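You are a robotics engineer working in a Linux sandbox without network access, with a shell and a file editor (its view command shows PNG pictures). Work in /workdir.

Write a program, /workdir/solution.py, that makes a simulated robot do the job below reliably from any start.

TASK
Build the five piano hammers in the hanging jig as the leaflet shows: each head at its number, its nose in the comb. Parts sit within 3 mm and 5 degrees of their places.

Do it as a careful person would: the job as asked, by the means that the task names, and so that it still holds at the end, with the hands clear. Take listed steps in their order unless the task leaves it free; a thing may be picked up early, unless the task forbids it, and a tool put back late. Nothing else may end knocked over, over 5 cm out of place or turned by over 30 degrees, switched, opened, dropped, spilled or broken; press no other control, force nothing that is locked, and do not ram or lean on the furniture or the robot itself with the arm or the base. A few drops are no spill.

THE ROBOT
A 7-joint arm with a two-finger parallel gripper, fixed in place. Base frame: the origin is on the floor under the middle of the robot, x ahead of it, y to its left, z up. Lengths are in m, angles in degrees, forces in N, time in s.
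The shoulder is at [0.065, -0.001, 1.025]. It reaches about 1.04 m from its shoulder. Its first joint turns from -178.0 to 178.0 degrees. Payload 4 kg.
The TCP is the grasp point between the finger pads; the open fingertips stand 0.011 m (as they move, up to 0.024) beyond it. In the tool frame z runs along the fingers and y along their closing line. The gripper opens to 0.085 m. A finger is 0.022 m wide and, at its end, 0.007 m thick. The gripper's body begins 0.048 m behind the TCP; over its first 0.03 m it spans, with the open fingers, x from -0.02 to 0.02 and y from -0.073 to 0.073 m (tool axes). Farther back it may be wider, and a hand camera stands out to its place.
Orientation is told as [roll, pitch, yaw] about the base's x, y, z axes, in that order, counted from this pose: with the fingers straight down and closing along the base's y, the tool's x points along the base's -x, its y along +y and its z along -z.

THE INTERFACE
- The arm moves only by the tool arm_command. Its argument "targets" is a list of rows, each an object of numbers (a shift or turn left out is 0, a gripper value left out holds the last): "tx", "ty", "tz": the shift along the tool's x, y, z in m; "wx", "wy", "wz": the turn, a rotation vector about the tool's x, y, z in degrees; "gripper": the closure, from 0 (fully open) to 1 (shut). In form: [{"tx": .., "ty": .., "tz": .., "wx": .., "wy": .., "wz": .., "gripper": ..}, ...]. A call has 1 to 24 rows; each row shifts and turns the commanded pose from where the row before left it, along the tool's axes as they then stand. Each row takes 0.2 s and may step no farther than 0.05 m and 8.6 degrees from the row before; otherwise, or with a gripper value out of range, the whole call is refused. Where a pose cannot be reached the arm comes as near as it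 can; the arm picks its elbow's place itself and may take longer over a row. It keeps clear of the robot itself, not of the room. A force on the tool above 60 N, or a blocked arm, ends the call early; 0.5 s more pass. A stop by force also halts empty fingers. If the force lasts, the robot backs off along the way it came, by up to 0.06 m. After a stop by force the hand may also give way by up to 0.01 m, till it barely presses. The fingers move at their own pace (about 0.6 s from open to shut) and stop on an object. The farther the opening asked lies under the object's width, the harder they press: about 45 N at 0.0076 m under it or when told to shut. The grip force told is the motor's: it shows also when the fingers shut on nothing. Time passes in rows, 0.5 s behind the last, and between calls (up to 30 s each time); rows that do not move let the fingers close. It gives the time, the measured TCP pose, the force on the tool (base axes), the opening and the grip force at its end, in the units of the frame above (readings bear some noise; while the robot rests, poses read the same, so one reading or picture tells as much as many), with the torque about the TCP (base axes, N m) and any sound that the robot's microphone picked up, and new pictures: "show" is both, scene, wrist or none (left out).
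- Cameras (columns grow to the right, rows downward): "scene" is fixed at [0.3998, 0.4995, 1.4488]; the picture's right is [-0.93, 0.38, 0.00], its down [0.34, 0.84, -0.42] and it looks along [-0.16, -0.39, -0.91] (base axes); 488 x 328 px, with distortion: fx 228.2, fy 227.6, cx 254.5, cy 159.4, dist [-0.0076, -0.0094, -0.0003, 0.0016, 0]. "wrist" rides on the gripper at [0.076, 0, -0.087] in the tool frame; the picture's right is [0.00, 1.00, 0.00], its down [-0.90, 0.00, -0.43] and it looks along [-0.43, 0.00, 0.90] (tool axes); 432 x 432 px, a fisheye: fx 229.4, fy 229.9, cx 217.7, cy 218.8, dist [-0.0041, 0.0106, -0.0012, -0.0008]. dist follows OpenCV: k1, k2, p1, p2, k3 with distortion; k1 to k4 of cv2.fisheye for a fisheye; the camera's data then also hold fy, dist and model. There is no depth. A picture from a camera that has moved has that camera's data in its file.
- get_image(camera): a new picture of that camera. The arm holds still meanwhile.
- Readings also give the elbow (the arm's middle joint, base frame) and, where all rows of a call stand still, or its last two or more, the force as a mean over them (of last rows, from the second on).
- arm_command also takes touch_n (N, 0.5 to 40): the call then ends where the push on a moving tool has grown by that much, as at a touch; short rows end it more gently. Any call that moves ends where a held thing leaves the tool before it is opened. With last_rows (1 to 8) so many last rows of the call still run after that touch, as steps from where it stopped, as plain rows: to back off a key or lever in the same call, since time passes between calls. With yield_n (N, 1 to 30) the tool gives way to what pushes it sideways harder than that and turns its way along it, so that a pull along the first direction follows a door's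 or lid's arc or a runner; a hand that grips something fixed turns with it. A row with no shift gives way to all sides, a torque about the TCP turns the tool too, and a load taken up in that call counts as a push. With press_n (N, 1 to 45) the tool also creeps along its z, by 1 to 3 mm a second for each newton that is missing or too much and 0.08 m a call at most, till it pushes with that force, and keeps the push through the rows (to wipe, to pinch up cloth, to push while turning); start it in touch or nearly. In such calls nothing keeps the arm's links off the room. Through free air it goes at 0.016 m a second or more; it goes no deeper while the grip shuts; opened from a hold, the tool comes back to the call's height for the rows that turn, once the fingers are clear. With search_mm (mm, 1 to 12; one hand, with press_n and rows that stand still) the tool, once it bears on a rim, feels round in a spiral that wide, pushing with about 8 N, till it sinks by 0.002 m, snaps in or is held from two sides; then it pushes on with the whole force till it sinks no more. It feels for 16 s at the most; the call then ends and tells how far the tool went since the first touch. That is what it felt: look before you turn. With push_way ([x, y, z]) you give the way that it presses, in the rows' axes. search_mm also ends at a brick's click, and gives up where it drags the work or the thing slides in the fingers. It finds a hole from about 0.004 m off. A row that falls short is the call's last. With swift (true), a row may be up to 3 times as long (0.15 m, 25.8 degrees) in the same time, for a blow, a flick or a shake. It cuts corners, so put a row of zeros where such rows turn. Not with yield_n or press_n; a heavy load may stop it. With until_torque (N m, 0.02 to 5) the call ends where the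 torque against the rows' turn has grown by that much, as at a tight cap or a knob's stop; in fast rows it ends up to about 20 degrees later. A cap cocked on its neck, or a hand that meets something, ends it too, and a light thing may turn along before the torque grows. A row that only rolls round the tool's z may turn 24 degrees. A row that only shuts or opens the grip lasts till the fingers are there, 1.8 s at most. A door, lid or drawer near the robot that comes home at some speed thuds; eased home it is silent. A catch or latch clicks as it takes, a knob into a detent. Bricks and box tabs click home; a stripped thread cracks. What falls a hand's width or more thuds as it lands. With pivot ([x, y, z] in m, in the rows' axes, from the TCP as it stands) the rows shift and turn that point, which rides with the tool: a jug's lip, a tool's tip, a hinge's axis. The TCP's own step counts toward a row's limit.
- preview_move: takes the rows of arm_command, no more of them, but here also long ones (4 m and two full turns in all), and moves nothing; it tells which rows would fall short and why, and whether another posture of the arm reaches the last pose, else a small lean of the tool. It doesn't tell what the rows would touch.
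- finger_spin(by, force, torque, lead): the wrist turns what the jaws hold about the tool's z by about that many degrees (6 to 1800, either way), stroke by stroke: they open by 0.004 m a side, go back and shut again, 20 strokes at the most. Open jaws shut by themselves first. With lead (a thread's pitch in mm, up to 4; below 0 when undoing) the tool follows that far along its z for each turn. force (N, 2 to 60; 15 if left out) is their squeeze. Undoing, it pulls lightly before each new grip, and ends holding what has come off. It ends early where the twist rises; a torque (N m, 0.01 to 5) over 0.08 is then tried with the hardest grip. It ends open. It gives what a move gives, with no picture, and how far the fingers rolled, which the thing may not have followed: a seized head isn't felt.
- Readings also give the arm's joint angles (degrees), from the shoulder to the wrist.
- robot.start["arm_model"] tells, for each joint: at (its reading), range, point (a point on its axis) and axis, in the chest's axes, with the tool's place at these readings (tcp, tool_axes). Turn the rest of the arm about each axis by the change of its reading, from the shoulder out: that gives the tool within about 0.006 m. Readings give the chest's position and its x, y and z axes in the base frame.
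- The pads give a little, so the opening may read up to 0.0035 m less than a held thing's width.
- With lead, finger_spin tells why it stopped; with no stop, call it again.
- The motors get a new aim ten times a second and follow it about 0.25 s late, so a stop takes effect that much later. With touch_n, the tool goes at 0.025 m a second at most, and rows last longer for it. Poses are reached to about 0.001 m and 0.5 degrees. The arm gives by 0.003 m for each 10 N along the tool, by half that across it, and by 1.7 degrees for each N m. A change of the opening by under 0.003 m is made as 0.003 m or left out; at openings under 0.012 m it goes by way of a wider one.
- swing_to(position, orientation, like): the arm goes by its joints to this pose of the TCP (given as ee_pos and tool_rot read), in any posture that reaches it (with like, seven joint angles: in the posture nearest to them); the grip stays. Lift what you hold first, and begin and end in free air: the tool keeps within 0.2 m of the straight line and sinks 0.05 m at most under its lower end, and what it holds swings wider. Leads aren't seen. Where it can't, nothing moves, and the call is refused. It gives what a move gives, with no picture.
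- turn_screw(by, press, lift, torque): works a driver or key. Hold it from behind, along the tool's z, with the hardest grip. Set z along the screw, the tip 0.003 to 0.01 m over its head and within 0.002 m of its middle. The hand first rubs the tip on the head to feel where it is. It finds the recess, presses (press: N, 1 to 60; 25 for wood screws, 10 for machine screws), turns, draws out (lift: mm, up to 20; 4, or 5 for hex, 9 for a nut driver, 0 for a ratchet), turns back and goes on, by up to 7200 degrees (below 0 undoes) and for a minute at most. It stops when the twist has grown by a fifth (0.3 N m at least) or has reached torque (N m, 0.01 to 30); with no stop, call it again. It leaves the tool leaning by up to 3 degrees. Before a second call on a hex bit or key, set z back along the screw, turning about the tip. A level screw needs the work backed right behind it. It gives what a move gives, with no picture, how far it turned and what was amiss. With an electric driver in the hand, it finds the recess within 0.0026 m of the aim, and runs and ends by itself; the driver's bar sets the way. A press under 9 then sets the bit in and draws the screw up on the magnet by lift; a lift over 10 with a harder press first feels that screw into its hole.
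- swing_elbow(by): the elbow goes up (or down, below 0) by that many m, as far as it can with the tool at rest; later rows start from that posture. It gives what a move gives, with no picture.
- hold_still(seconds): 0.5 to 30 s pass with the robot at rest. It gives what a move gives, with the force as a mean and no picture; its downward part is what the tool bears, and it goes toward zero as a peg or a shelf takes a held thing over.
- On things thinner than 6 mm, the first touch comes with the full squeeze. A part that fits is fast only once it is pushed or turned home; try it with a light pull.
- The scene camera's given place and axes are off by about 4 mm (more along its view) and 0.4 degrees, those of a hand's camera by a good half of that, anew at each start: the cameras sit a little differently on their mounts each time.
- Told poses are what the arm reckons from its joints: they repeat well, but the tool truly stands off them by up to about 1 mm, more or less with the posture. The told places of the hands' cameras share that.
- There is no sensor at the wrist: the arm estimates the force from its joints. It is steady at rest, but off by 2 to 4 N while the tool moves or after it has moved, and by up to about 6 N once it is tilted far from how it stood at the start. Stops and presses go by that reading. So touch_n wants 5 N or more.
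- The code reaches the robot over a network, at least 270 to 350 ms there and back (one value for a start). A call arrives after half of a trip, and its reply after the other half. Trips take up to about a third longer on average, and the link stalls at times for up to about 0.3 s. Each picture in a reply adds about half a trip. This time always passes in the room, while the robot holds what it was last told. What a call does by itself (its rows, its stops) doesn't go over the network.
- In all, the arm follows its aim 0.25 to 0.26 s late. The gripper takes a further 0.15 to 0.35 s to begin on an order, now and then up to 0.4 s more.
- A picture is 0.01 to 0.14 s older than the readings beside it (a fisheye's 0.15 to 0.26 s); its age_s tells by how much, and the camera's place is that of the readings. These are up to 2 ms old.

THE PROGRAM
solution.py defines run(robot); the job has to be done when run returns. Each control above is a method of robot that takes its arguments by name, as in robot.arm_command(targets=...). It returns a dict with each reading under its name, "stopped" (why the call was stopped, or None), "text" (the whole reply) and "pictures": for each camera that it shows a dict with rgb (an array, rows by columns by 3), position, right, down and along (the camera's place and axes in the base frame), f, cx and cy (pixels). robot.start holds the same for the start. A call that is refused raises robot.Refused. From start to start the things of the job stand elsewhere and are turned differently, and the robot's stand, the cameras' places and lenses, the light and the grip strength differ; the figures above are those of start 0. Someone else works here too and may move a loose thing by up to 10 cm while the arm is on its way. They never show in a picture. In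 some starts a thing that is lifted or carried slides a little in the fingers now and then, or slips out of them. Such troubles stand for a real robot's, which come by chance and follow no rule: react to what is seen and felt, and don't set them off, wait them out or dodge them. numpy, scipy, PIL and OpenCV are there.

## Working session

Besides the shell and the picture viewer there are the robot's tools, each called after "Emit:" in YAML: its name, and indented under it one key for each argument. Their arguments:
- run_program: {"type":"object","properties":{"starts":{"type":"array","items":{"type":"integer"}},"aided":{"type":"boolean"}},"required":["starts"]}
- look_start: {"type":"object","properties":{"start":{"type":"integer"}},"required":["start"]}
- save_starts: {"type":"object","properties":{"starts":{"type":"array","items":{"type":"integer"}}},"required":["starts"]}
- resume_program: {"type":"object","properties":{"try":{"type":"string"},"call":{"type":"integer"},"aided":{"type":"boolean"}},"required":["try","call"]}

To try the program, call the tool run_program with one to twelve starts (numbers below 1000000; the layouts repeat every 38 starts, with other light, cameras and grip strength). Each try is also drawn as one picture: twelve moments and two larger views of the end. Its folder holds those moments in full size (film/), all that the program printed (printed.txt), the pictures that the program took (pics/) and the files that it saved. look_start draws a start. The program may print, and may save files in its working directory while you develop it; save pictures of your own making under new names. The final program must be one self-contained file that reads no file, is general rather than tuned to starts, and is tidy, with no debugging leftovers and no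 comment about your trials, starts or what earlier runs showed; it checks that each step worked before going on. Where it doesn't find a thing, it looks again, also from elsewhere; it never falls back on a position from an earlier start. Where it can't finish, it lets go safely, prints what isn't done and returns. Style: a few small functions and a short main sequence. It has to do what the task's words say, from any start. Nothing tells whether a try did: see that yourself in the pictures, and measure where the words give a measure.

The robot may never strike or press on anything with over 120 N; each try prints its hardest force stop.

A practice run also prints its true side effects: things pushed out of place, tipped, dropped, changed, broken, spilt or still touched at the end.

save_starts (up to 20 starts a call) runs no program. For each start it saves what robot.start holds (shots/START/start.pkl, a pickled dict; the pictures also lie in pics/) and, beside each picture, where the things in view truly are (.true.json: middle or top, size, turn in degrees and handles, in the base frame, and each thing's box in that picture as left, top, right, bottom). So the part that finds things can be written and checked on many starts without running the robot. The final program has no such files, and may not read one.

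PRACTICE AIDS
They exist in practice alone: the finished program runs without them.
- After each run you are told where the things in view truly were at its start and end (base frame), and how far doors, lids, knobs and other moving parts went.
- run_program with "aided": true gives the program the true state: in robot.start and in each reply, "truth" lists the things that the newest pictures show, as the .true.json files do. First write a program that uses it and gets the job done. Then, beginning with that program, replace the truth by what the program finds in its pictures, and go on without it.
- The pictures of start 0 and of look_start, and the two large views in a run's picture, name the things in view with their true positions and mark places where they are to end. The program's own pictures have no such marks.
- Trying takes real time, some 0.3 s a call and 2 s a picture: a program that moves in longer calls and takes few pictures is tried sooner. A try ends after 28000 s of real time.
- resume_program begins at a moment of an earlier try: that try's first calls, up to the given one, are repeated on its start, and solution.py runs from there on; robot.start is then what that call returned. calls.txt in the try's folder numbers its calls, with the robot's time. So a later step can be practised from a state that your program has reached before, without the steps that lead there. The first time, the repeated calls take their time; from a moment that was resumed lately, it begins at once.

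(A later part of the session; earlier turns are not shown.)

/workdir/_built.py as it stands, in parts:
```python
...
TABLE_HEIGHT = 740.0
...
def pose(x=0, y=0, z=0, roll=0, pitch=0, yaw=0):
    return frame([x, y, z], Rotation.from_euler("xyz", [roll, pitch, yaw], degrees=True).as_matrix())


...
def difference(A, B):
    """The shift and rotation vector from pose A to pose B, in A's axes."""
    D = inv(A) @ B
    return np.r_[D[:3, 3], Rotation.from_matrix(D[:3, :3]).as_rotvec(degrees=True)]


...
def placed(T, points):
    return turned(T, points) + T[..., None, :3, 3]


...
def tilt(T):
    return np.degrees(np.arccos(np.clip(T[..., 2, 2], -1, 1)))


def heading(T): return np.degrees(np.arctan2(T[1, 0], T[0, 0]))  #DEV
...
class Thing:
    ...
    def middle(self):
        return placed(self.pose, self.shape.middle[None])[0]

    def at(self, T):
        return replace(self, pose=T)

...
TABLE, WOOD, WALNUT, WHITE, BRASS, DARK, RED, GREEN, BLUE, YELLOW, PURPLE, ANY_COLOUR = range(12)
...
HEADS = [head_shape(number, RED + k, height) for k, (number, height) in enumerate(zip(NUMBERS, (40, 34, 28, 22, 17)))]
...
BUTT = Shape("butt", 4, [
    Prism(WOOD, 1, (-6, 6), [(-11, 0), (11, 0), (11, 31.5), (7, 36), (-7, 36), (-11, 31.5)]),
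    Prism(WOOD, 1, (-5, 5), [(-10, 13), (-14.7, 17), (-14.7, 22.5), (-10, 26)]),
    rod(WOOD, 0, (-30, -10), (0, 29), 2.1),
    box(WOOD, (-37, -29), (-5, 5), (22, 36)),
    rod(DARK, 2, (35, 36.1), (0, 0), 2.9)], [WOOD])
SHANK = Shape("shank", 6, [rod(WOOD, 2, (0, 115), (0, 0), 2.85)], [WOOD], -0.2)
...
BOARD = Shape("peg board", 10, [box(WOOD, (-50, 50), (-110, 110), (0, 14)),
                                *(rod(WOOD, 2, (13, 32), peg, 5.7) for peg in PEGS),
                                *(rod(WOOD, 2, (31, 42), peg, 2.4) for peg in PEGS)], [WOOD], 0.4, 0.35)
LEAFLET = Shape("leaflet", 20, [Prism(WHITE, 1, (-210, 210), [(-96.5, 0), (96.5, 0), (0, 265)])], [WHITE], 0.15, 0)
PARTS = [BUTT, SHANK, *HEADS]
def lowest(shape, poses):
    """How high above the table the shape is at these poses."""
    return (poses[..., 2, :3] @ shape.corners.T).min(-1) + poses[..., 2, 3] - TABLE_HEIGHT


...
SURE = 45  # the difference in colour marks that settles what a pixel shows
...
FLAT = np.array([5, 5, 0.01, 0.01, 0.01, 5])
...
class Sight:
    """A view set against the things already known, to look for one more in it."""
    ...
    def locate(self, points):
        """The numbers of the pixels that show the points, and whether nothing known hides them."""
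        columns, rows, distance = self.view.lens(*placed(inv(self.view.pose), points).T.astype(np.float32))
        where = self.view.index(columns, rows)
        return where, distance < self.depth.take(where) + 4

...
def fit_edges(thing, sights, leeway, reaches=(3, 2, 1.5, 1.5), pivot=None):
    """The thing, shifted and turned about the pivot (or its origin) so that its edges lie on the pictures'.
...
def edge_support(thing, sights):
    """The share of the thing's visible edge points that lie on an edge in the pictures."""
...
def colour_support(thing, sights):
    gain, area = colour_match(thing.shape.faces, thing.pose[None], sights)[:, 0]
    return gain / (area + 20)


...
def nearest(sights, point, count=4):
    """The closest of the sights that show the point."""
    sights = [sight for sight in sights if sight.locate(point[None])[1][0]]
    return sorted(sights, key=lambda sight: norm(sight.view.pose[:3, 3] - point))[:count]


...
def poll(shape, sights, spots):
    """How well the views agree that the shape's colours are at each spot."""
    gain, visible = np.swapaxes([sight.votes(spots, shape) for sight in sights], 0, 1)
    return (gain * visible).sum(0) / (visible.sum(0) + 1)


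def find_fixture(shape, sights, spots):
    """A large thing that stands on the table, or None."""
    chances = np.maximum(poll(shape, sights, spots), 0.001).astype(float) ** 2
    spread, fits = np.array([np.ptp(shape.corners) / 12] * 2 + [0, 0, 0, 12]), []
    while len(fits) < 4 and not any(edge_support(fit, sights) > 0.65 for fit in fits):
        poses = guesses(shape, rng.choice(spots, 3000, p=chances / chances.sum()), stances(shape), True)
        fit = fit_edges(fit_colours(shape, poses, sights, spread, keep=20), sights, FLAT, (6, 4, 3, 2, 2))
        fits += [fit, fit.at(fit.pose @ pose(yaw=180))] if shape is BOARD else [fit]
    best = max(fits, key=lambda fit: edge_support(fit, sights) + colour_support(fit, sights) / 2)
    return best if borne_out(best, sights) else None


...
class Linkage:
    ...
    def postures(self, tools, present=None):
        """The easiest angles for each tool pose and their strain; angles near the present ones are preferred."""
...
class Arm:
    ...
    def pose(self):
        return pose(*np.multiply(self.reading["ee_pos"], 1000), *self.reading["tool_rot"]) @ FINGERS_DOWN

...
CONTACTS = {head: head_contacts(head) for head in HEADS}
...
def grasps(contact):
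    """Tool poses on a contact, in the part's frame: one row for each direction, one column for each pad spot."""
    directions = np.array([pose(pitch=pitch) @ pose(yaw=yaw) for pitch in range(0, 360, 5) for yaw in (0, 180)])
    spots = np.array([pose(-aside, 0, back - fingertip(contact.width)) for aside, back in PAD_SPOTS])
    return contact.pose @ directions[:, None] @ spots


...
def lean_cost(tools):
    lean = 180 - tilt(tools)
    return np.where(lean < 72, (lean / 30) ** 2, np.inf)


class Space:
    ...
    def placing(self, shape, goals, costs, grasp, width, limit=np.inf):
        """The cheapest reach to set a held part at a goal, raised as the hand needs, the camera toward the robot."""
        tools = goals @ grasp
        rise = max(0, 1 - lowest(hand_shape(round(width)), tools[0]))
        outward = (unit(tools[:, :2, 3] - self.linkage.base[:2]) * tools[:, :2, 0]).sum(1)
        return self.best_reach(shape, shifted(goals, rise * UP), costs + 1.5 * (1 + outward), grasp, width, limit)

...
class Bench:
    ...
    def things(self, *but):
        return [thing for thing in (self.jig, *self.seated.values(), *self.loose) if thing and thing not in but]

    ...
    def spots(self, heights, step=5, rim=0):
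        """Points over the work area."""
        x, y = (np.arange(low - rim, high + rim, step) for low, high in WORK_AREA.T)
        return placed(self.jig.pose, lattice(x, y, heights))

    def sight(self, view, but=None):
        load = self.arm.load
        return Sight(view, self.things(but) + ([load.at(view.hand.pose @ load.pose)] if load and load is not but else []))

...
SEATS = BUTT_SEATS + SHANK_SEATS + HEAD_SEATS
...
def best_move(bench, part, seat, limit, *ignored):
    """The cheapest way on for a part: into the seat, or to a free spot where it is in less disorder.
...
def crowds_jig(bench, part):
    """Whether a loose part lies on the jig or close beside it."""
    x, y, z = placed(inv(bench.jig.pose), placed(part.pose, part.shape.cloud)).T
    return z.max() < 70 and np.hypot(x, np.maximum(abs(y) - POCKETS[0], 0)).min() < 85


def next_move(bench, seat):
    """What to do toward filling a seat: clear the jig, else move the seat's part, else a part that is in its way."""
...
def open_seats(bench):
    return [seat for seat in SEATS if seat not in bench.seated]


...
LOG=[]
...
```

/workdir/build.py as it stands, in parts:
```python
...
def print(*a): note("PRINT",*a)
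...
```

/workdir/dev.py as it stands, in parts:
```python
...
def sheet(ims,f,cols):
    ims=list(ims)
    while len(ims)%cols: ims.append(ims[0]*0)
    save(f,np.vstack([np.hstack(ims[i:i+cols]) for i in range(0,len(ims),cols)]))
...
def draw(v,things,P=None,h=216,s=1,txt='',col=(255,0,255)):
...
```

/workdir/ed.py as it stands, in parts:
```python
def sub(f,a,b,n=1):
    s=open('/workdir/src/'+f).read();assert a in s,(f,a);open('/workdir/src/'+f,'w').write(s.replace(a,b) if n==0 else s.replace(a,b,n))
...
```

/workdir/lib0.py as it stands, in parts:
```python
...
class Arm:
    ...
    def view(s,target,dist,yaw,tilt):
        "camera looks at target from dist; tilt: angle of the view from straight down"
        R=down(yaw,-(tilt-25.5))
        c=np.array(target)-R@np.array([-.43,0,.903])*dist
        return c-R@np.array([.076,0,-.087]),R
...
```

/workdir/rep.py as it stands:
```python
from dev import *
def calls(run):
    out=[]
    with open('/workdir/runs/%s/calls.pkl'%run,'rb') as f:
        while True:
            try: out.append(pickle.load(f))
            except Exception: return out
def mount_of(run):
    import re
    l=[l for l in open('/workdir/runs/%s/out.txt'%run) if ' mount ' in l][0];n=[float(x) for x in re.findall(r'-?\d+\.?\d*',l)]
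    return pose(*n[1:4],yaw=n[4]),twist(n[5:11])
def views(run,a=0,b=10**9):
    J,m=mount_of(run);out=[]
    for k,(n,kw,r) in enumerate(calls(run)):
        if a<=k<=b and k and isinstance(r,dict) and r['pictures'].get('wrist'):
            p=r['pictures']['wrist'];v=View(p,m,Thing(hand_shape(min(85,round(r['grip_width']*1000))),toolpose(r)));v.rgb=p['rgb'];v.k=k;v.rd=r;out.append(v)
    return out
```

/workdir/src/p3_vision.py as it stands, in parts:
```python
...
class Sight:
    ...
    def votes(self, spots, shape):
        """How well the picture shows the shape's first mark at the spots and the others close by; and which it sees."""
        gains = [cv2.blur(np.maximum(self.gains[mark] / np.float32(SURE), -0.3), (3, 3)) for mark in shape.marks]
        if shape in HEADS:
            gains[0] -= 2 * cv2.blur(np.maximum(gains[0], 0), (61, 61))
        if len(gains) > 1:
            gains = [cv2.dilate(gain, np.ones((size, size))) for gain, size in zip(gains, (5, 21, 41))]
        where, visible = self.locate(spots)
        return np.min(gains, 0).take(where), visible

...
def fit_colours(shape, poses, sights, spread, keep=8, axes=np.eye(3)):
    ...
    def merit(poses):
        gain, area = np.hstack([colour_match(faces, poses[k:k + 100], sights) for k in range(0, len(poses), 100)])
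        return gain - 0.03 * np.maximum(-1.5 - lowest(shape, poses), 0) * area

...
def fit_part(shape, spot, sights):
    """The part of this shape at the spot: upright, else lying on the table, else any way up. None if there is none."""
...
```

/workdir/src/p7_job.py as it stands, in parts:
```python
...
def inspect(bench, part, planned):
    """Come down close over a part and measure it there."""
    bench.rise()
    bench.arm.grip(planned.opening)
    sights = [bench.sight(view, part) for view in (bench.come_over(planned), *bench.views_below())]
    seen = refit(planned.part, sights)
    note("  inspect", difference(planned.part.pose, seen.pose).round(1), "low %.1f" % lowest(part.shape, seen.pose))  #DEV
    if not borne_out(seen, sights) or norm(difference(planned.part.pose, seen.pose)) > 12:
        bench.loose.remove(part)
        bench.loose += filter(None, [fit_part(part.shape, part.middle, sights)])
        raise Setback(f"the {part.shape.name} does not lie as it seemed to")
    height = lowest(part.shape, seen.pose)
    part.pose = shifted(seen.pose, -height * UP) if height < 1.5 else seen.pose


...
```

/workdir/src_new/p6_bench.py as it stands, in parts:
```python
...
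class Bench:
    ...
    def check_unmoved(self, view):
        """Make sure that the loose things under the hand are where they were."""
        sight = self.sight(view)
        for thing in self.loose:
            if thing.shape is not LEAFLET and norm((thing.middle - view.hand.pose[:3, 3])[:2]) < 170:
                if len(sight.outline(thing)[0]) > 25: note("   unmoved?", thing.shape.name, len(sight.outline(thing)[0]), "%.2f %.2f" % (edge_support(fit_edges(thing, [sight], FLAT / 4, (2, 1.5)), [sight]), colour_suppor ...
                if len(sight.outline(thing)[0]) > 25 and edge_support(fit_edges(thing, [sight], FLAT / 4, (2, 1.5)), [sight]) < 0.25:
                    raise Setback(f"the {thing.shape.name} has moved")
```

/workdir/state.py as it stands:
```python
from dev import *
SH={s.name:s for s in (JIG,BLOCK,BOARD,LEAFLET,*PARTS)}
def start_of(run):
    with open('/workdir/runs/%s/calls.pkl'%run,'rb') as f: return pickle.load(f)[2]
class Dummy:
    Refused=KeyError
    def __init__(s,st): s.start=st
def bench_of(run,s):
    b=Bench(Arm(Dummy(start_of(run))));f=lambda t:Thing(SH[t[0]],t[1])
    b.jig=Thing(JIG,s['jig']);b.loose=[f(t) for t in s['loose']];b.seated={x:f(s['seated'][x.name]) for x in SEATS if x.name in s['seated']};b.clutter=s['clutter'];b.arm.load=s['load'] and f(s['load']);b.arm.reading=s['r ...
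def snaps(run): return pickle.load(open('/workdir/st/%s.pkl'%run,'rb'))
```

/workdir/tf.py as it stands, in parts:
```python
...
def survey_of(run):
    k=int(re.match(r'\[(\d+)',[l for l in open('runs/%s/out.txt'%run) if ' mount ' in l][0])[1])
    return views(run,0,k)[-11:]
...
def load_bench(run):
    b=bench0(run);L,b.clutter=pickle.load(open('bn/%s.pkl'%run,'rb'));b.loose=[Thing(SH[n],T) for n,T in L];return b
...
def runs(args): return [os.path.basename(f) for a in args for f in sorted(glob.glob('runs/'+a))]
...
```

```bash
cd /workdir; cat v/013_start0.txt | head -40; echo; cat v/013_start9.txt | sed -n 1,70p; cat truths.py; cat xs.py
```

```text
   fit leaflet [830. 190. 873.] tilt 0 colour 0.55 edges 0.53 views 11
  found leaflet [350.  21. 133.] tilt 0
   fit shank block [473. 360. 754.] tilt 0 colour 0.94 edges 0.94 views 11
  found shank block [ -7. 190.  14.] tilt 0
   fit peg board [465. -98. 761.] tilt 0 colour 0.77 edges 0.47 views 11
  found peg board [ -15. -267.   21.] tilt 0
   fit shank [551. 377. 804.] tilt 0 colour 0.60 edges 0.68 views 6
  found shank [ 71. 207.  64.] tilt 0
   fit shank [512. 368. 804.] tilt 0 colour 0.37 edges 0.72 views 6
  found shank [ 32. 199.  64.] tilt 0
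   fit shank [473. 360. 803.] tilt 0 colour 0.26 edges 0.80 views 6
  found shank [ -7. 190.  63.] tilt 0
   fit shank [434. 351. 804.] tilt 0 colour 0.29 edges 0.81 views 6
  found shank [-46. 181.  64.] tilt 0
   fit shank [395. 342. 804.] tilt 0 colour 0.44 edges 0.80 views 6
  found shank [-86. 173.  64.] tilt 0
   fit head 22 [ 380. -117.  776.] tilt 5 colour -0.03 edges 0.32 views 6
   fit head 1 [518.  63. 756.] tilt 15 colour 0.50 edges 0.49 views 2
   fit head 1 [510.  62. 774.] tilt 8 colour 0.57 edges 0.76 views 4
  found head 1 [  29. -108.   34.] tilt 8
   fit head 22 [ 368. -115.  760.] tilt 88 colour 0.39 edges 0.86 views 4
  found head 22 [-113. -284.   20.] tilt 88
   fit head 44 [561. -78. 779.] tilt 3 colour 0.41 edges 0.84 views 4
  found head 44 [  81. -248.   39.] tilt 3
   fit head 66 [ 368. -216.  750.] tilt 5 colour 0.21 edges 0.50 views 4
   fit head 66 [ 361. -213.  750.] tilt 5 colour 0.24 edges 0.48 views 4
   fit head 66 [ 525. -225.  750.] tilt 5 colour 0.17 edges 0.54 views 4
   fit head 66 [ 362. -215.  750.] tilt 5 colour 0.18 edges 0.52 views 4
   fit head 66 [ 524. -225.  750.] tilt 5 colour 0.18 edges 0.52 views 4
   fit head 66 [ 366. -216.  750.] tilt 5 colour 0.21 edges 0.53 views 4
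   fit head 66 [ 525. -225.  750.] tilt 5 colour 0.17 edges 0.52 views 4
   fit head 66 [ 524. -225.  750.] tilt 5 colour 0.17 edges 0.52 views 4
   fit head 66 [ 515. -220.  764.] tilt 133 colour 0.17 edges 0.54 views 4
   fit head 66 [ 370. -130.  750.] tilt 175 colour 0.24 edges 0.48 views 4
   fit head 66 [ 372. -210.  766.] tilt 10 colour 0.19 edges 0.49 views 4
   fit head 66 [384. 207. 761.] tilt 156 colour 0.14 edges 0.41 views 4
   fit head 66 [345. 183. 769.] tilt 163 colour 0.23 edges 0.44 views 4
   fit head 66 [ 530. -227.  750.] tilt 5 colour 0.13 edges 0.52 views 4
   fit head 66 [343. 179. 766.] tilt 152 colour 0.14 edges 0.43 views 4
   fit head 66 [384. 215. 750.] tilt 175 colour 0.00 edges 0.34 views 4

   fit leaflet [766. 472. 873.] tilt 0 colour 0.64 edges 0.50 views 11
  found leaflet [346. -78. 133.] tilt 0
   fit shank block [300. 444. 754.] tilt 0 colour 0.93 edges 0.95 views 11
  found shank block [ -3. 232.  14.] tilt 0
   fit peg board [677. 115. 761.] tilt 0 colour 0.86 edges 0.69 views 11
  found peg board [  30. -267.   21.] tilt 0
   fit shank [240. 391. 804.] tilt 0 colour 0.36 edges 0.73 views 6
  found shank [-83. 237.  64.] tilt 0
   fit shank [270. 417. 804.] tilt 0 colour 0.26 edges 0.79 views 6
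  found shank [-43. 234.  64.] tilt 0
   fit shank [300. 444. 804.] tilt 0 colour 0.21 edges 0.79 views 6
  found shank [ -3. 232.  64.] tilt 0
   fit shank [330. 470. 804.] tilt 0 colour 0.36 edges 0.78 views 6
  found shank [ 37. 229.  64.] tilt 0
   fit shank [360. 497. 803.] tilt 0 colour 0.53 edges 0.79 views 6
  found shank [ 77. 227.  63.] tilt 0
   fit head 44 [736. 180. 779.] tilt 2 colour 0.49 edges 0.85 views 6
  found head 44 [ 117. -263.   39.] tilt 2
   fit head 66 [647.  82. 779.] tilt 2 colour 0.37 edges 0.83 views 6
  found head 66 [ -14. -269.   39.] tilt 2
   fit head 88 [677. 115. 779.] tilt 3 colour 0.53 edges 0.88 views 6
  found head 88 [  30. -268.   39.] tilt 3
   fit head 1 [586. 204. 755.] tilt 111 colour 0.69 edges 0.87 views 4
  found head 1 [  29. -140.   15.] tilt 111
   fit head 22 [233. 533. 754.] tilt 12 colour 0.22 edges 0.32 views 4
   fit head 22 [198. 565. 754.] tilt 168 colour 0.31 edges 0.37 views 4
   fit head 22 [232. 532. 754.] tilt 12 colour 0.20 edges 0.31 views 4
   fit head 22 [233. 533. 754.] tilt 12 colour 0.22 edges 0.32 views 4
   fit head 22 [232. 532. 754.] tilt 12 colour 0.20 edges 0.32 views 4
   fit head 22 [233. 534. 754.] tilt 12 colour 0.22 edges 0.31 views 4
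   fit head 22 [200. 565. 754.] tilt 168 colour 0.31 edges 0.42 views 4
   fit head 22 [195. 550. 766.] tilt 76 colour 0.28 edges 0.36 views 4
   fit head 22 [211. 578. 755.] tilt 75 colour 0.26 edges 0.36 views 4
   fit head 22 [221. 521. 754.] tilt 12 colour 0.24 edges 0.33 views 4
   fit head 22 [260. 560. 754.] tilt 12 colour 0.21 edges 0.31 views 4
   fit head 22 [190. 490. 754.] tilt 12 colour 0.20 edges 0.32 views 4
   fit head 22 [160. 527. 754.] tilt 168 colour 0.32 edges 0.38 views 4
   fit head 22 [270. 569. 754.] tilt 12 colour 0.23 edges 0.32 views 4
   fit head 22 [162. 507. 776.] tilt 78 colour 0.26 edges 0.41 views 4
   fit head 22 [304. 604. 754.] tilt 12 colour 0.25 edges 0.28 views 4
   fit butt [330. 222. 758.] tilt 0 colour 0.84 edges 0.79 views 4
  found butt [-140.   54.   18.] tilt 0
   fit butt [363. 260. 758.] tilt 0 colour 0.84 edges 0.83 views 4
  found butt [-89.  57.  18.] tilt 0
   fit butt [445.  73. 758.] tilt 0 colour 0.90 edges 0.87 views 4
  found butt [-164. -133.   18.] tilt 0
   fit butt [605. 360. 758.] tilt 0 colour 0.86 edges 0.84 views 4
  found butt [152. -44.  18.] tilt 0
   fit butt [499. 580. 758.] tilt 0 colour 0.86 edges 0.78 views 4
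  found butt [234. 187.  18.] tilt 0
import json,pickle,sys
def things(i):
    out={}
    for c in ('scene','wrist'):
        for t in json.load(open(f'/workdir/shots/{i}/pics/000_{c}.true.json'))['things']:
            out[(t['name'],tuple(t['centre']))]=t
    return list(out.values())
if __name__=='__main__':
    names=set()
    for i in range(38):
        T=things(i); d=pickle.load(open(f'/workdir/shots/{i}/start.pkl','rb'))
        print('==',i,d['ee_pos'],d['tool_rot'],'chest',d['chest position'][2])
        for t in T:
            names.add(t['name'])
            if t['name'] not in('hammer shank','hammer butt') and not (t['name']=='hammer head' and t['tilt']==3 and abs(t['centre'][2]-.778)<.002): print('   ',t['name'],t['centre'],t['size'][2] if t['name']=='hammer head' else t['size'],t['yaw'],t['tilt'],t['foot_top_z'])
    print(names)

def run(robot):
    bench = Bench(Arm(robot))
    bench.calibrate()
```

```bash
cd /workdir; export OMP_NUM_THREADS=1 OPENBLAS_NUM_THREADS=1; cat > t1.py <<'E'
from tf import *
run='013_start0';V=survey_of(run);b=load_bench(run)
bd=[t for t in b.loose if t.shape is BOARD][0]
S=[Sight(v,[b.jig]) for v in V]
N=nearest(S,bd.middle,6)
print([ (round(edge_support(t,S),3),round(colour_support(t,S),3)) for t in (bd,bd.at(bd.pose@pose(yaw=180)))])
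sheet([draw(s.view,[bd],bd.middle,h=110,s=2) for s in N],'a.png',3)
for t in truths.things(0):
    if 'head' in t['name'] or 'board' in t['name']: print(t['name'],t['centre'],t['yaw'],t['tilt'])
print(bd.pose[:3,3],heading(bd.pose))
E
python t1.py
```

```text
[(np.float64(0.467), np.float64(0.772)), (np.float64(0.43), np.float64(0.752))]
hammer head [0.51, 0.062, 0.774] -147.0 9
hammer head [0.368, -0.114, 0.759] 118.0 90
hammer head [0.561, -0.078, 0.778] -168.0 3
hammer head [0.432, -0.105, 0.778] -168.0 3
hammer head [0.475, -0.096, 0.778] -168.0 3
[465.15 -98.   740.  ] -78.0732195908814
```

View /workdir/v/a.png

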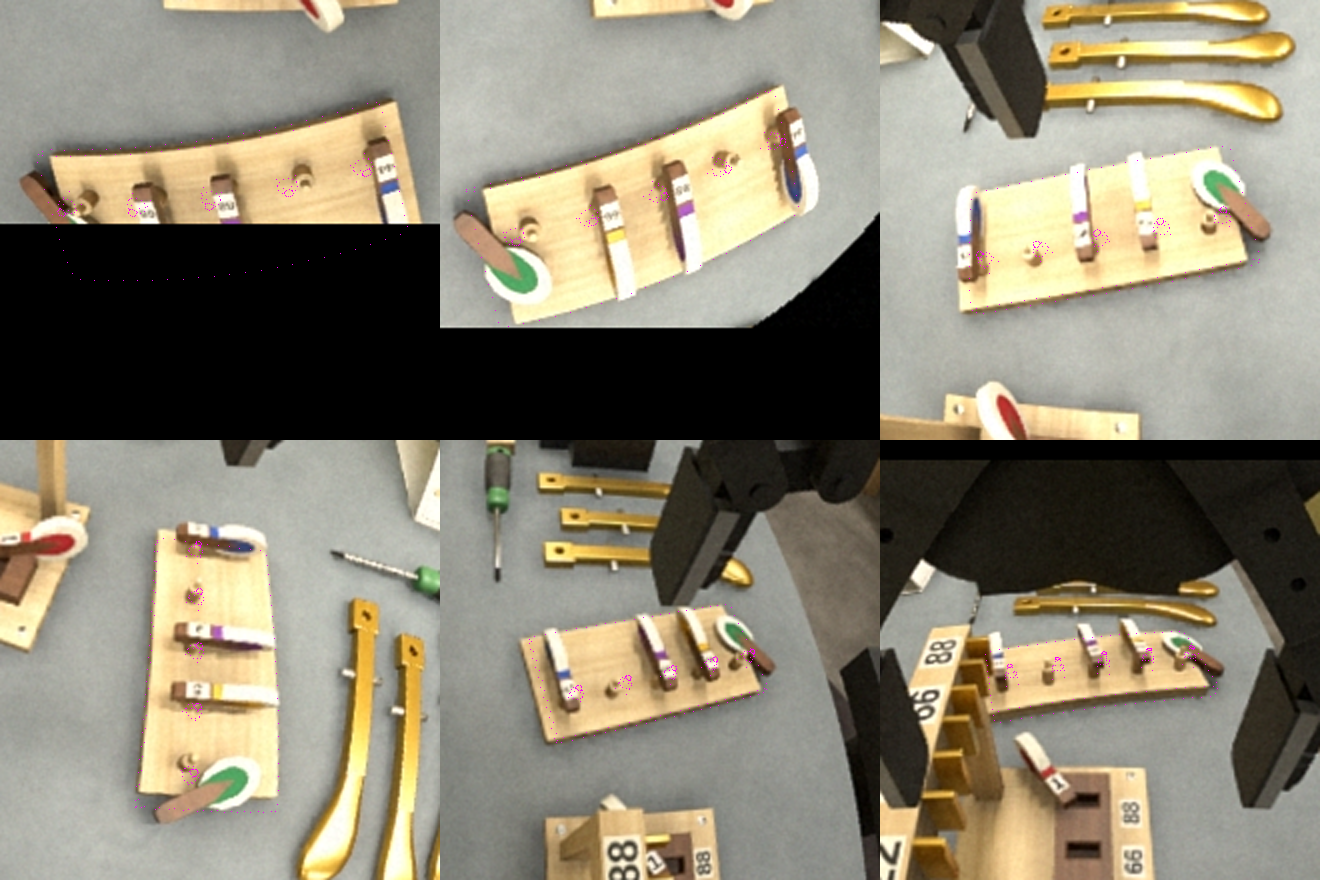

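```bash
cd /workdir; export OMP_NUM_THREADS=1 OPENBLAS_NUM_THREADS=1; cat > t1.py <<'E'
from tf import *
def one(run):
    V=survey_of(run);b=load_bench(run)
    bd=[t for t in b.loose if t.shape is BOARD][0]
    S=[Sight(v,[b.jig]) for v in V];out=[]
    for R in ((6,4,3,2,2),(10,7,5,3,2,2),(14,10,7,5,3,2,2)):
        r=[]
        for dy in (0,-8,8):
            f=fit_edges(bd.at(bd.pose@pose(y=dy)),S,FLAT,R);r.append('%5.1f %.2f'%(difference(bd.pose,f.pose)[1],edge_support(f,S)))
        out.append(' '.join(r))
    print(run,'%.2f %.2f'%(edge_support(bd,S),edge_support(f.at(f.pose@pose(yaw=180)),S)),*out,sep=' | ',flush=True)
Pool(2).map(one,runs(['013*','015*']),1)
E
python t1.py
```

```text
013_start11 | 0.64 0.50 |   0.0 0.63   0.0 0.63   0.1 0.63 |   0.0 0.63   0.0 0.63   0.0 0.63 |   0.0 0.63   0.0 0.63   0.0 0.63
013_start0 | 0.47 0.48 |   3.7 0.49  -1.5 0.44   9.6 0.68 |   9.5 0.68   3.1 0.48   9.6 0.68 |   9.5 0.68   9.5 0.68   9.6 0.68
013_start14 | 0.69 0.51 |  -0.0 0.70  -0.0 0.70   0.0 0.70 |  -0.0 0.70  -0.0 0.70  -0.0 0.70 |  -0.0 0.70  -0.0 0.70  -0.0 0.70
013_start19 | 0.68 0.53 |   0.0 0.68  -0.3 0.67   0.2 0.67 |   0.0 0.68   0.0 0.68   0.0 0.68 |   0.0 0.68   0.0 0.68   0.0 0.68
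013_start2 | 0.67 0.50 |   0.1 0.67   0.0 0.67   0.2 0.67 |   0.1 0.67   0.1 0.67   0.1 0.67 |   0.1 0.67   0.1 0.67   0.1 0.67
013_start3 | 0.67 0.47 |   0.0 0.67  -0.0 0.67   0.1 0.68 |   0.0 0.67   0.0 0.67   0.0 0.68 |   0.0 0.67   0.0 0.68   0.0 0.67
013_start30 | 0.67 0.43 |   0.0 0.68  -0.2 0.68   0.1 0.67 |   0.0 0.68  -0.0 0.68   0.0 0.68 |   0.0 0.68  -0.0 0.68   0.0 0.68
013_start37 | 0.69 0.49 |   0.0 0.69  -0.0 0.69   0.1 0.69 |   0.0 0.69   0.0 0.69   0.0 0.69 |   0.0 0.69   0.0 0.69   0.0 0.69
013_start4 | 0.66 0.45 |   0.1 0.66   0.0 0.66   0.2 0.66 |   0.1 0.65   0.1 0.66   0.1 0.66 |   0.1 0.66   0.1 0.66   0.1 0.66
013_start5 | 0.70 0.49 |   0.0 0.70  -1.9 0.61   0.1 0.70 |  -0.0 0.70  -0.0 0.70   0.0 0.70 |   0.0 0.70  -0.0 0.70  -0.0 0.70
013_start9 | 0.69 0.48 |   0.0 0.69  -0.0 0.69   0.1 0.69 |   0.0 0.69   0.0 0.70   0.0 0.69 |   0.0 0.69   0.0 0.69   0.0 0.69
013_start6 | 0.66 0.47 |   0.0 0.66  -0.1 0.66   0.1 0.66 |  -0.0 0.66  -0.0 0.66   0.0 0.66 |  -0.0 0.66  -0.0 0.66   0.0 0.66
015_start38 | 0.68 0.48 |   0.2 0.68  -3.2 0.55   0.4 0.68 |   0.2 0.69   0.2 0.68   0.3 0.68 |   0.2 0.68   0.2 0.68   0.2 0.68
015_start39 | 0.69 0.50 |  -0.1 0.69  -0.2 0.69  -0.0 0.69 |  -0.1 0.69  -0.1 0.69  -0.1 0.69 |  -0.1 0.69  -0.1 0.69  -0.1 0.69
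015_start40 | 0.57 0.45 |   0.0 0.57  -0.0 0.57   0.2 0.56 |   0.0 0.57   0.0 0.57   0.0 0.57 |   0.0 0.57   0.0 0.57   0.0 0.57
015_start41 | 0.66 0.47 |   0.0 0.67   0.0 0.67   0.1 0.66 |   0.0 0.66   0.0 0.66   0.1 0.67 |   0.0 0.66   0.0 0.66   0.0 0.67
015_start42 | 0.70 0.45 |   0.0 0.70  -0.1 0.70   0.0 0.71 |  -0.0 0.71  -0.0 0.70   0.0 0.70 |  -0.0 0.71  -0.0 0.70   0.0 0.70
015_start43 | 0.71 0.49 |  -0.0 0.71  -1.0 0.68   0.1 0.71 |   0.0 0.71   0.0 0.71   0.0 0.72 |   0.0 0.71   0.0 0.71   0.0 0.71
015_start44 | 0.69 0.50 |   0.0 0.69   0.0 0.69   0.1 0.69 |   0.0 0.69   0.0 0.69   0.0 0.69 |   0.0 0.69   0.0 0.69   0.0 0.69
015_start45 | 0.61 0.46 |   0.0 0.61  -0.2 0.61   0.3 0.61 |   0.0 0.61   0.0 0.62   0.1 0.62 |   0.0 0.62   0.0 0.61   0.0 0.61
015_start46 | 0.72 0.49 |   0.2 0.71  -0.0 0.71   0.3 0.71 |   0.1 0.72   0.1 0.71   0.2 0.71 |   0.2 0.71   0.2 0.72   0.2 0.71
015_start47 | 0.69 0.48 |  -0.0 0.70  -0.0 0.70   0.0 0.69 |  -0.0 0.69   0.0 0.69   0.0 0.69 |   0.0 0.69   0.0 0.69   0.0 0.70
015_start48 | 0.64 0.50 |  -0.0 0.64  -0.0 0.63   0.2 0.63 |   0.0 0.63   0.0 0.64   0.0 0.63 |   0.0 0.63   0.0 0.64   0.0 0.63
015_start49 | 0.68 0.49 |   0.0 0.68   0.0 0.68   0.0 0.68 |   0.0 0.68  -0.0 0.68   0.0 0.68 |   0.0 0.68   0.0 0.68   0.0 0.68
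```

```bash
cd /workdir; export OMP_NUM_THREADS=1 OPENBLAS_NUM_THREADS=1; python - <<'E'
from ed import *
sub('p3_vision.py','FLAT, (6, 4, 3, 2, 2))','FLAT, (14, 10, 7, 5, 3, 2, 2))')
sub('p2_models.py','[WHITE], 0.15, 0)','[WHITE], -0.2, 0.35)')
E
grep -n "head 22" v/015_start47.txt | tail -3
cat > t1.py <<'E'
from tf import *
import _built
def votes2(self, spots, shape, lim=70):
    gains = [cv2.blur(np.maximum(self.gains[mark] / np.float32(SURE), -0.3), (3, 3)) for mark in shape.marks]
    if shape in HEADS:
        _, labels, stats, _ = cv2.connectedComponentsWithStats(np.uint8(gains[0] > 0))
        large=(stats[:, 2:4].max(1) > lim);large[0]=False
        gains[0][large[labels]] = -0.3
    if len(gains) > 1:
        gains = [cv2.dilate(gain, np.ones((size, size))) for gain, size in zip(gains, (5, 21, 41))]
    where, visible = self.locate(spots)
    return np.min(gains, 0).take(where), visible
old=Sight.votes
def one(run):
    V=survey_of(run);b=load_bench(run);n=int(run.split('start')[1])%38
    S=[Sight(v,[b.jig]+[t for t in b.loose if t.shape not in HEADS and t.shape is not BUTT]) for v in V];spots=b.spots([4,12,22,34]);out=[]
    T=[t for t in truths.things(n) if t['name']=='hammer head']
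    for f in (old,votes2,lambda s,a,c:votes2(s,a,c,45)):
        Sight.votes=f;r=[]
        for h,size in zip(HEADS,(40,34,28,22,17)):
            t=min(T,key=lambda t:abs(t['size'][2]*1000-size)) if T else None
            m=[x for x in b.loose if x.shape is h];c=m[0].middle if m else np.multiply(t['centre'],1000)
            votes=poll(h,S,spots);tried=np.zeros(len(spots),bool)
            for k in range(30):
                best=np.where(tried,-1,votes).argmax()
                if norm(spots[best,:2]-c[:2])<28: break
                tried|=norm(spots[:,:2]-spots[best,:2],axis=1)<14
            r.append('%2d/%.2f'%(k,votes[best]))
        out.append(' '.join(r))
    print(run[2:].replace('_start',':'),*out,sep=' | ',flush=True)
Pool(2).map(one,runs(['013*','015*']),1)
E
python t1.py
```

```text
34:   fit head 22 [231. 600. 754.] tilt 168 colour 0.35 edges 0.40 views 4
35:   fit head 22 [626. -36. 754.] tilt 12 colour 0.79 edges 0.88 views 4
36:  found head 22 [-112. -338.   14.] tilt 12
3:11 |  0/0.70  0/0.44  0/0.35  3/0.13  0/0.46 |  0/0.75  0/0.45  0/0.36  1/0.14  0/0.46 |  0/0.75  0/0.45  0/0.36  0/0.14  0/0.46
3:0 |  1/0.42  0/0.70  0/0.39 29/0.03  0/0.48 |  1/0.42  0/0.71  0/0.40 29/0.01  0/0.48 |  1/0.42  0/0.71  0/0.40 29/0.01  0/0.48
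3:19 |  0/0.36  0/0.64  0/0.40  1/0.31  0/0.49 |  0/0.37  0/0.65  0/0.41  0/0.32  0/0.49 |  0/0.37  0/0.65  0/0.41  0/0.32  0/0.49
3:14 |  0/0.70  0/0.66  0/0.39  1/0.29  0/0.57 |  0/0.76  0/0.66  0/0.40  0/0.30  0/0.58 |  0/0.76  0/0.66  0/0.40  0/0.30  0/0.58
3:3 |  0/0.52  0/0.52  0/0.43  1/0.27  0/0.48 |  0/0.54  0/0.53  0/0.44  0/0.28  0/0.48 |  0/0.54  0/0.53  0/0.44  0/0.28  0/0.48
3:2 |  0/0.38  0/0.39  0/0.46  1/0.26  0/0.49 |  0/0.39  0/0.39  0/0.46  0/0.27  0/0.50 |  0/0.39  0/0.39  0/0.46  0/0.27  0/0.50
3:30 |  0/0.42  0/0.22  0/0.42  1/0.27  0/0.35 |  0/0.43  0/0.22  0/0.43  0/0.27  0/0.35 |  0/0.43  0/0.22  0/0.43  0/0.27  0/0.35
3:37 |  0/0.48  0/0.56  0/0.53  1/0.38  0/0.54 |  0/0.48  0/0.57  0/0.54  0/0.39  0/0.54 |  0/0.48  0/0.57  0/0.54  0/0.39  0/0.54
3:4 |  0/0.72  0/0.31  0/0.42  2/0.26  0/0.38 |  0/0.73  0/0.32  0/0.42  0/0.26  0/0.38 |  0/0.73  0/0.32  0/0.42  0/0.26  0/0.38
3:5 |  0/0.22  0/0.84  0/0.38  3/0.13  0/0.48 |  0/0.23  0/0.86  0/0.39  0/0.14  0/0.49 |  0/0.23  0/0.86  0/0.39  0/0.14  0/0.49
3:6 |  0/0.41  0/0.42  0/0.39  4/0.13  0/0.53 |  0/0.42  0/0.42  0/0.40  0/0.14  0/0.54 |  0/0.42  0/0.42  0/0.40  0/0.14  0/0.54
3:9 |  0/0.75 21/0.10  0/0.48  2/0.22  0/0.47 |  0/0.78  2/0.10  0/0.49  0/0.22  0/0.48 |  0/0.78  2/0.10  0/0.49  0/0.22  0/0.48
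5:38 |  1/0.39  1/0.72  0/0.41  1/0.21  0/0.53 |  1/0.41  1/0.72  0/0.41  0/0.21  0/0.54 |  1/0.41  1/0.72  0/0.41  0/0.21  0/0.54
5:39 |  0/0.37  0/0.45  0/0.51  2/0.29  0/0.55 |  0/0.38  0/0.45  0/0.52  0/0.30  0/0.55 |  0/0.38  0/0.45  0/0.52  0/0.30  0/0.55
5:40 |  0/0.21  0/0.28  0/0.30  1/0.23  0/0.41 |  0/0.22  0/0.29  0/0.30  0/0.23  0/0.41 |  0/0.22  0/0.29  0/0.30  0/0.23  0/0.41
5:41 |  0/0.54  0/0.57  0/0.45  4/0.21  0/0.48 |  0/0.56  0/0.58  0/0.45  0/0.23  0/0.49 |  0/0.56  0/0.58  0/0.45  0/0.23  0/0.49
5:42 |  0/0.53  0/0.25  0/0.46  1/0.32  0/0.42 |  0/0.54  0/0.26  0/0.46  0/0.32  0/0.42 |  0/0.54  0/0.26  0/0.46  0/0.32  0/0.42
5:43 |  0/0.28  0/0.85  0/0.44  1/0.29  0/0.52 |  0/0.28  0/0.88  0/0.44  0/0.30  0/0.53 |  0/0.28  0/0.88  0/0.44  0/0.30  0/0.53
5:44 |  0/0.46  0/0.41  0/0.47  2/0.24  0/0.42 |  0/0.46  0/0.41  0/0.48  0/0.25  0/0.42 |  0/0.46  0/0.41  0/0.48  0/0.25  0/0.42
5:45 |  1/0.21  0/0.34  0/0.46  1/0.29  0/0.52 |  1/0.22  0/0.34  0/0.47  0/0.29  0/0.52 |  1/0.22  0/0.34  0/0.47  0/0.29  0/0.52
5:46 |  0/0.23  0/0.52  0/0.38  2/0.28  0/0.51 |  0/0.23  0/0.53  0/0.38  0/0.29  0/0.51 |  0/0.23  0/0.53  0/0.38  0/0.29  0/0.51
5:47 |  0/0.78 10/0.15  0/0.53  2/0.29  0/0.53 |  0/0.83  0/0.15  0/0.54  0/0.30  0/0.54 |  0/0.83  0/0.15  0/0.54  0/0.30  0/0.54
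5:48 |  0/0.35  0/0.58  0/0.41  2/0.23  0/0.60 |  0/0.36  0/0.59  0/0.41  0/0.24  0/0.61 |  0/0.36  0/0.59  0/0.41  0/0.24  0/0.61
5:49 |  0/0.75  0/0.48  0/0.30  5/0.09  0/0.41 |  0/0.77  0/0.48  0/0.30  0/0.10  0/0.42 |  0/0.77  0/0.48  0/0.30  0/0.10  0/0.42
```

```bash
cd /workdir; export OMP_NUM_THREADS=1 OPENBLAS_NUM_THREADS=1; python - <<'E'
from ed import *
sub('p3_vision.py','''            gains[0] -= 2 * cv2.blur(np.maximum(gains[0], 0), (61, 61))
''','''            _, patches, sizes, _ = cv2.connectedComponentsWithStats(np.uint8(gains[0] > 0))
            too_large = sizes[:, 2:4].max(1) * (self.view.pose[2, 3] - TABLE_HEIGHT - 30) > 60 * self.view.focal[0]
            gains[0][too_large[patches]] = -0.3
''')
sub('p3_vision.py','np.maximum(-1.5 - lowest(shape, poses), 0)','np.maximum(-12 - lowest(shape, poses), 0)')
sub('p7_job.py','if height < 1.5 else','if abs(height) < 1.5 else')
E
cat > t1.py <<'E'
from tf import *
run='013_start30';V=survey_of(run);b=load_bench(run)
h=[t for t in b.loose if t.shape is HEADS[1]][0]
S=[b.sight(v,h) for v in V]
print([ (t['centre'],t['tilt'],t['yaw'],t['foot_top_z']) for t in truths.things(30) if 'head' in t['name'] and t['tilt']>5])
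for i in range(5):
    N=nearest(S,h.middle);p=fit_part(h.shape,placed(h.pose,np.array([[12.,0,7]]))[0],N);print(LOG[-1],p and lowest(p.shape,p.pose))
sheet([draw(s.view,[p or h],h.middle,h=45,s=3) for s in N],'a.png',4)
E
python t1.py
```

```text
[([0.538, -0.096, 0.756], 14, 149.0, [0.727, 0.785]), ([0.258, -0.036, 0.752], 24, -73.0, [0.721, 0.784])]
   fit head 22 [257. -39. 752.] tilt 24 colour 0.77 edges 0.69 views 4 -7.733952297560222
   fit head 22 [257. -39. 752.] tilt 27 colour 0.77 edges 0.71 views 4 -8.736105745684426
   fit head 22 [258. -39. 752.] tilt 23 colour 0.76 edges 0.67 views 4 -6.917236808718599
   fit head 22 [257. -37. 754.] tilt 12 colour 0.66 edges 0.57 views 4 None
   fit head 22 [257. -39. 752.] tilt 26 colour 0.77 edges 0.70 views 4 -8.297327227047958
```

View /workdir/v/a.png

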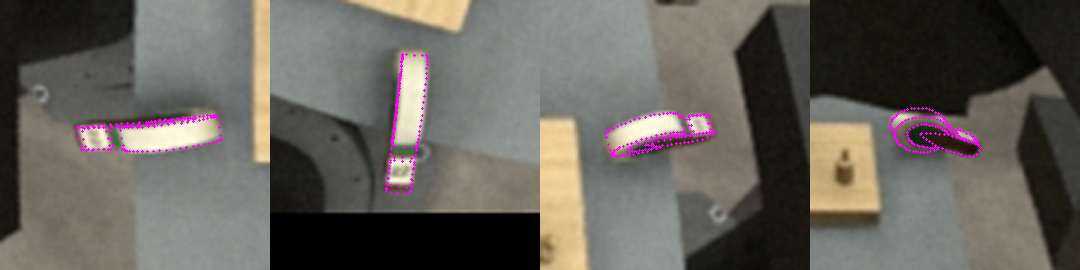

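```bash
cd /workdir; export OMP_NUM_THREADS=1 OPENBLAS_NUM_THREADS=1; python tf.py '015*' '013*' | sort | cut -c1-200
cat > tp.py <<'E'
"""tp.py runs: plans the whole job on the saved benches"""
from tf import *
def plan_all(b,verbose=False):
    out=[]
    for _ in range(30):
        seats=open_seats(b)
        if not seats: break
        t0=time.process_time()
        try: plan,seat=next_move(b,seats[0])
        except Setback as e: out.append('FAIL %s'%e);break
        dt=time.process_time()-t0
        b.loose.remove(plan.part)
        if seat: b.seated[seat]=Thing(seat.shape,b.jig.pose@seat.pose)
        else: b.loose.append(Thing(plan.part.shape,plan.placing.part.pose,int(tilt(plan.placing.part.pose)>30)))
        s='%s>%s c%.0f/%.0f l%.0f/%.0f'%(plan.part.shape.name.replace('head ','h')[:3],seat.name.split()[1] if seat else 'T%.0f'%tilt(plan.placing.part.pose),plan.taking.cost,plan.placing.cost,180-tilt(plan.taking.tool),180-tilt(plan.placing.tool))
        if plan.contact is not CONTACTS[plan.part.shape][0]: s+=' w%.0f'%plan.contact.width
        if dt>2: s+=' %.0fs'%dt
        if verbose or not seat or plan.placing.cost>5 or dt>2: out.append(s)
    return out
def one(run):
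    t0=time.process_time();o=plan_all(load_bench(run),len(sys.argv)==2 and '*' not in sys.argv[1])
    print(run[2:].replace('_start',':'),'%.0fs'%(time.process_time()-t0),*o,sep=' | ',flush=True)
if __name__=='__main__': Pool(2).map(one,runs(sys.argv[1:]),1)
E
python tp.py 013_start3
```

```text
013_start0 | 0 | 16s | fits | 20
013_start11 | 11 | 17s | fits | 18
013_start14 | 14 | 15s | fits | 18
013_start19 | 19 | 14s | fits | 18 | EXTRA shank [ 309. -523.  804.]
013_start2 | 2 | 14s | fits | 18
013_start3 | 3 | 16s | fits | 18
013_start30 | 30 | 17s | fits | 18 | OFF head 22 [258. -36. 752.] by [-4.4 -1.8  2.1] tilt 12/24
013_start37 | 37 | 16s | fits | 19
013_start4 | 4 | 14s | fits | 18
013_start5 | 5 | 14s | fits | 18
013_start6 | 6 | 15s | fits | 18
013_start9 | 9 | 14s | fits | 18
015_start38 | 0 | 16s | fits | 19 | OFF head 1 [510.  62. 774.] by [ 1.5  1.  -5. ] tilt 12/9
015_start39 | 1 | 15s | fits | 18
015_start40 | 2 | 19s | fits | 18
015_start41 | 3 | 16s | fits | 18
015_start42 | 4 | 14s | fits | 18
015_start43 | 5 | 15s | fits | 18
015_start44 | 6 | 15s | fits | 18
015_start45 | 7 | 18s | fits | 18
015_start46 | 8 | 16s | fits | 18 | OFF head 1 [-127. -391.  770.] by [-2.  -1.  -3.1] tilt 14/14
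015_start47 | 9 | 16s | fits | 18
015_start48 | 10 | 17s | fits | 18
015_start49 | 11 | 16s | fits | 19
3:3 | 81s | but>T0 c2/13 l15/15 w48 14s | h22>T0 c1/12 l8/20 2s | but>1 c0/1 l10/10 5s | but>22 c0/1 l10/10 9s | but>44 c0/0 l10/10 8s | but>T0 c0/10 l0/0 11s | but>66 c0/0 l10/10 | but>T0 c0/10 l0/0 9s | but>88 c0/0 l10/10 | sha>1 c0/0 l0/0 | sha>22 c0/0 l0/0 | sha>44 c0/0 l0/0 | sha>66 c0/0 l0/0 | sha>88 c0/0 l0/0 | h1>T0 c2/12 l10/5 w10 7s | h1>1 c0/0 l0/0 | h22>22 c1/1 l15/15 | h44>44 c1/1 l13/10 | h66>66 c0/1 l3/0 | h88>88 c0/1 l3/0
```

```bash
cd /workdir; export OMP_NUM_THREADS=1 OPENBLAS_NUM_THREADS=1; cat > t1.py <<'E'
from tp import *
import cProfile,pstats
b=load_bench('013_start3');L=b.arm.linkage
print(np.degrees(L.low).round(),np.degrees(L.high).round(),'jig',b.jig.pose[:3,3].round(),heading(b.jig.pose))
for p in b.loose:
    q=inv(b.jig.pose)@p.pose
    if p.shape in PARTS and p.shape is not SHANK:
        c=CONTACTS[p.shape][0];g=grasps(c)[:,0];T=p.pose@g;k=np.argsort(lean_cost(T))[:2]
        a,s=L.postures(T[k])
        print(p.shape.name,q[:3,3].round(),'%.0f'%heading(q),crowds_jig(b,p),[(np.degrees(x).round().astype(int).tolist(),round(y,1)) for x,y in zip(a,s)])
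pr=cProfile.Profile();pr.enable()
for p in b.loose:
    if p.shape is BUTT:
        t0=time.process_time();m=best_move(b,p,SEATS[2],8);print(p.middle.round(),m and m[0].placing.cost,'%.1fs'%(time.process_time()-t0))
pr.disable();pstats.Stats(pr).sort_stats('cumtime').print_stats(14)
E
python t1.py | cut -c1-190
```

```text
[-175. -126. -175.    2. -175. -117. -175.] [175. 126. 175. 145. 175. 117. 175.] jig [430. 170. 740.] 0.0
head 44 [ 133. -165.   40.] -54 False [([0, 41, 0, 97, 0, 38, -54], np.float64(0.0)), ([0, 41, 0, 97, 0, 38, 126], np.float64(0.0))]
head 66 [  26. -243.   40.] -54 False [([-10, 33, 0, 116, 2, 28, -45], np.float64(0.0)), ([-10, 33, 0, 116, 2, 28, 135], np.float64(0.0))]
head 88 [  62. -217.   39.] -54 False [([-4, 36, 1, 109, 3, 34, -51], np.float64(0.0)), ([-4, 36, 1, 109, 3, 34, 129], np.float64(0.0))]
head 1 [ 172. -238.   11.] -127 False [([-7, 50, 0, 84, 0, 46, 61], np.float64(0.0)), ([-7, 50, 0, 84, 0, 46, -119], np.float64(0.0))]
head 22 [-142. -104.   10.] 4 True [([15, 29, -2, 145, 19, 3, -31], np.float64(368.5)), ([14, 29, -3, 145, 28, 3, 140], np.float64(345.0))]
butt [ 21. 138.  -0.] -172 True [([38, 44, 0, 95, 0, 41, -31], np.float64(0.0)), ([33, 44, -8, 95, 9, 42, 142], np.float64(0.0))]
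butt [-178.  236.   -0.] -42 False [([64, 40, 0, 105, 0, 35, 74], np.float64(0.0)), ([64, 40, 0, 105, 0, 35, -106], np.float64(0.0))]
butt [-150.  123.    0.] 28 False [([45, 34, -10, 121, 13, 26, 142], np.float64(0.1)), ([53, 33, 0, 121, 0, 25, -25], np.float64(0.0))]
butt [159.  25.   0.] 36 False [([33, 52, 24, 80, -23, 53, -147], np.float64(0.3)), ([20, 50, 0, 80, 0, 50, 16], np.float64(0.0))]
butt [171. 143.   0.] 30 False [([13, 64, -40, 62, 39, 66, 157], np.float64(1.2)), ([30, 57, 0, 63, 0, 59, 0], np.float64(0.0))]
[464. 310. 758.] None 9.0s
[243. 415. 758.] 0.4682110446210228 1.8s
[269. 287. 758.] 0.4755929666470341 1.7s
[579. 187. 758.] None 3.9s
[590. 307. 758.] None 5.3s
         3696734 function calls (3696709 primitive calls) in 23.496 seconds

   Ordered by: cumulative time
   List reduced from 266 to 14 due to restriction <14>

   ncalls  tottime  percall  cumtime  percall filename:lineno(function)
        5    0.000    0.000   23.494    4.699 /workdir/_built.py:1431(best_move)
        5    0.006    0.001   23.141    4.628 /workdir/_built.py:991(transfer)
      200    0.025    0.000   22.770    0.114 /workdir/_built.py:956(best_reach)
      151    0.038    0.000   14.796    0.098 /workdir/_built.py:939(reach)
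     3821    2.180    0.001   14.223    0.004 /workdir/_built.py:915(gap)
      248    0.092    0.000   14.046    0.057 /workdir/_built.py:928(clearance)
      151    0.020    0.000    7.891    0.052 /workdir/_built.py:715(postures)
      151    1.822    0.012    7.857    0.052 /workdir/_built.py:699(solve)
    19771    0.315    0.000    5.750    0.000 /workdir/_built.py:160(gap)
    15940    0.082    0.000    5.548    0.000 /workdir/_built.py:196(gap)
    19105    0.043    0.000    5.480    0.000 /workdir/_built.py:921(<genexpr>)
   189076    3.168    0.000    4.706    0.000 /workdir/_built.py:98(gap)
   285437    3.931    0.000    3.931    0.000 {method 'reduce' of 'numpy.ufunc' objects}
    24104    1.219    0.000    2.910    0.000 /workdir/_built.py:54(placed)
```

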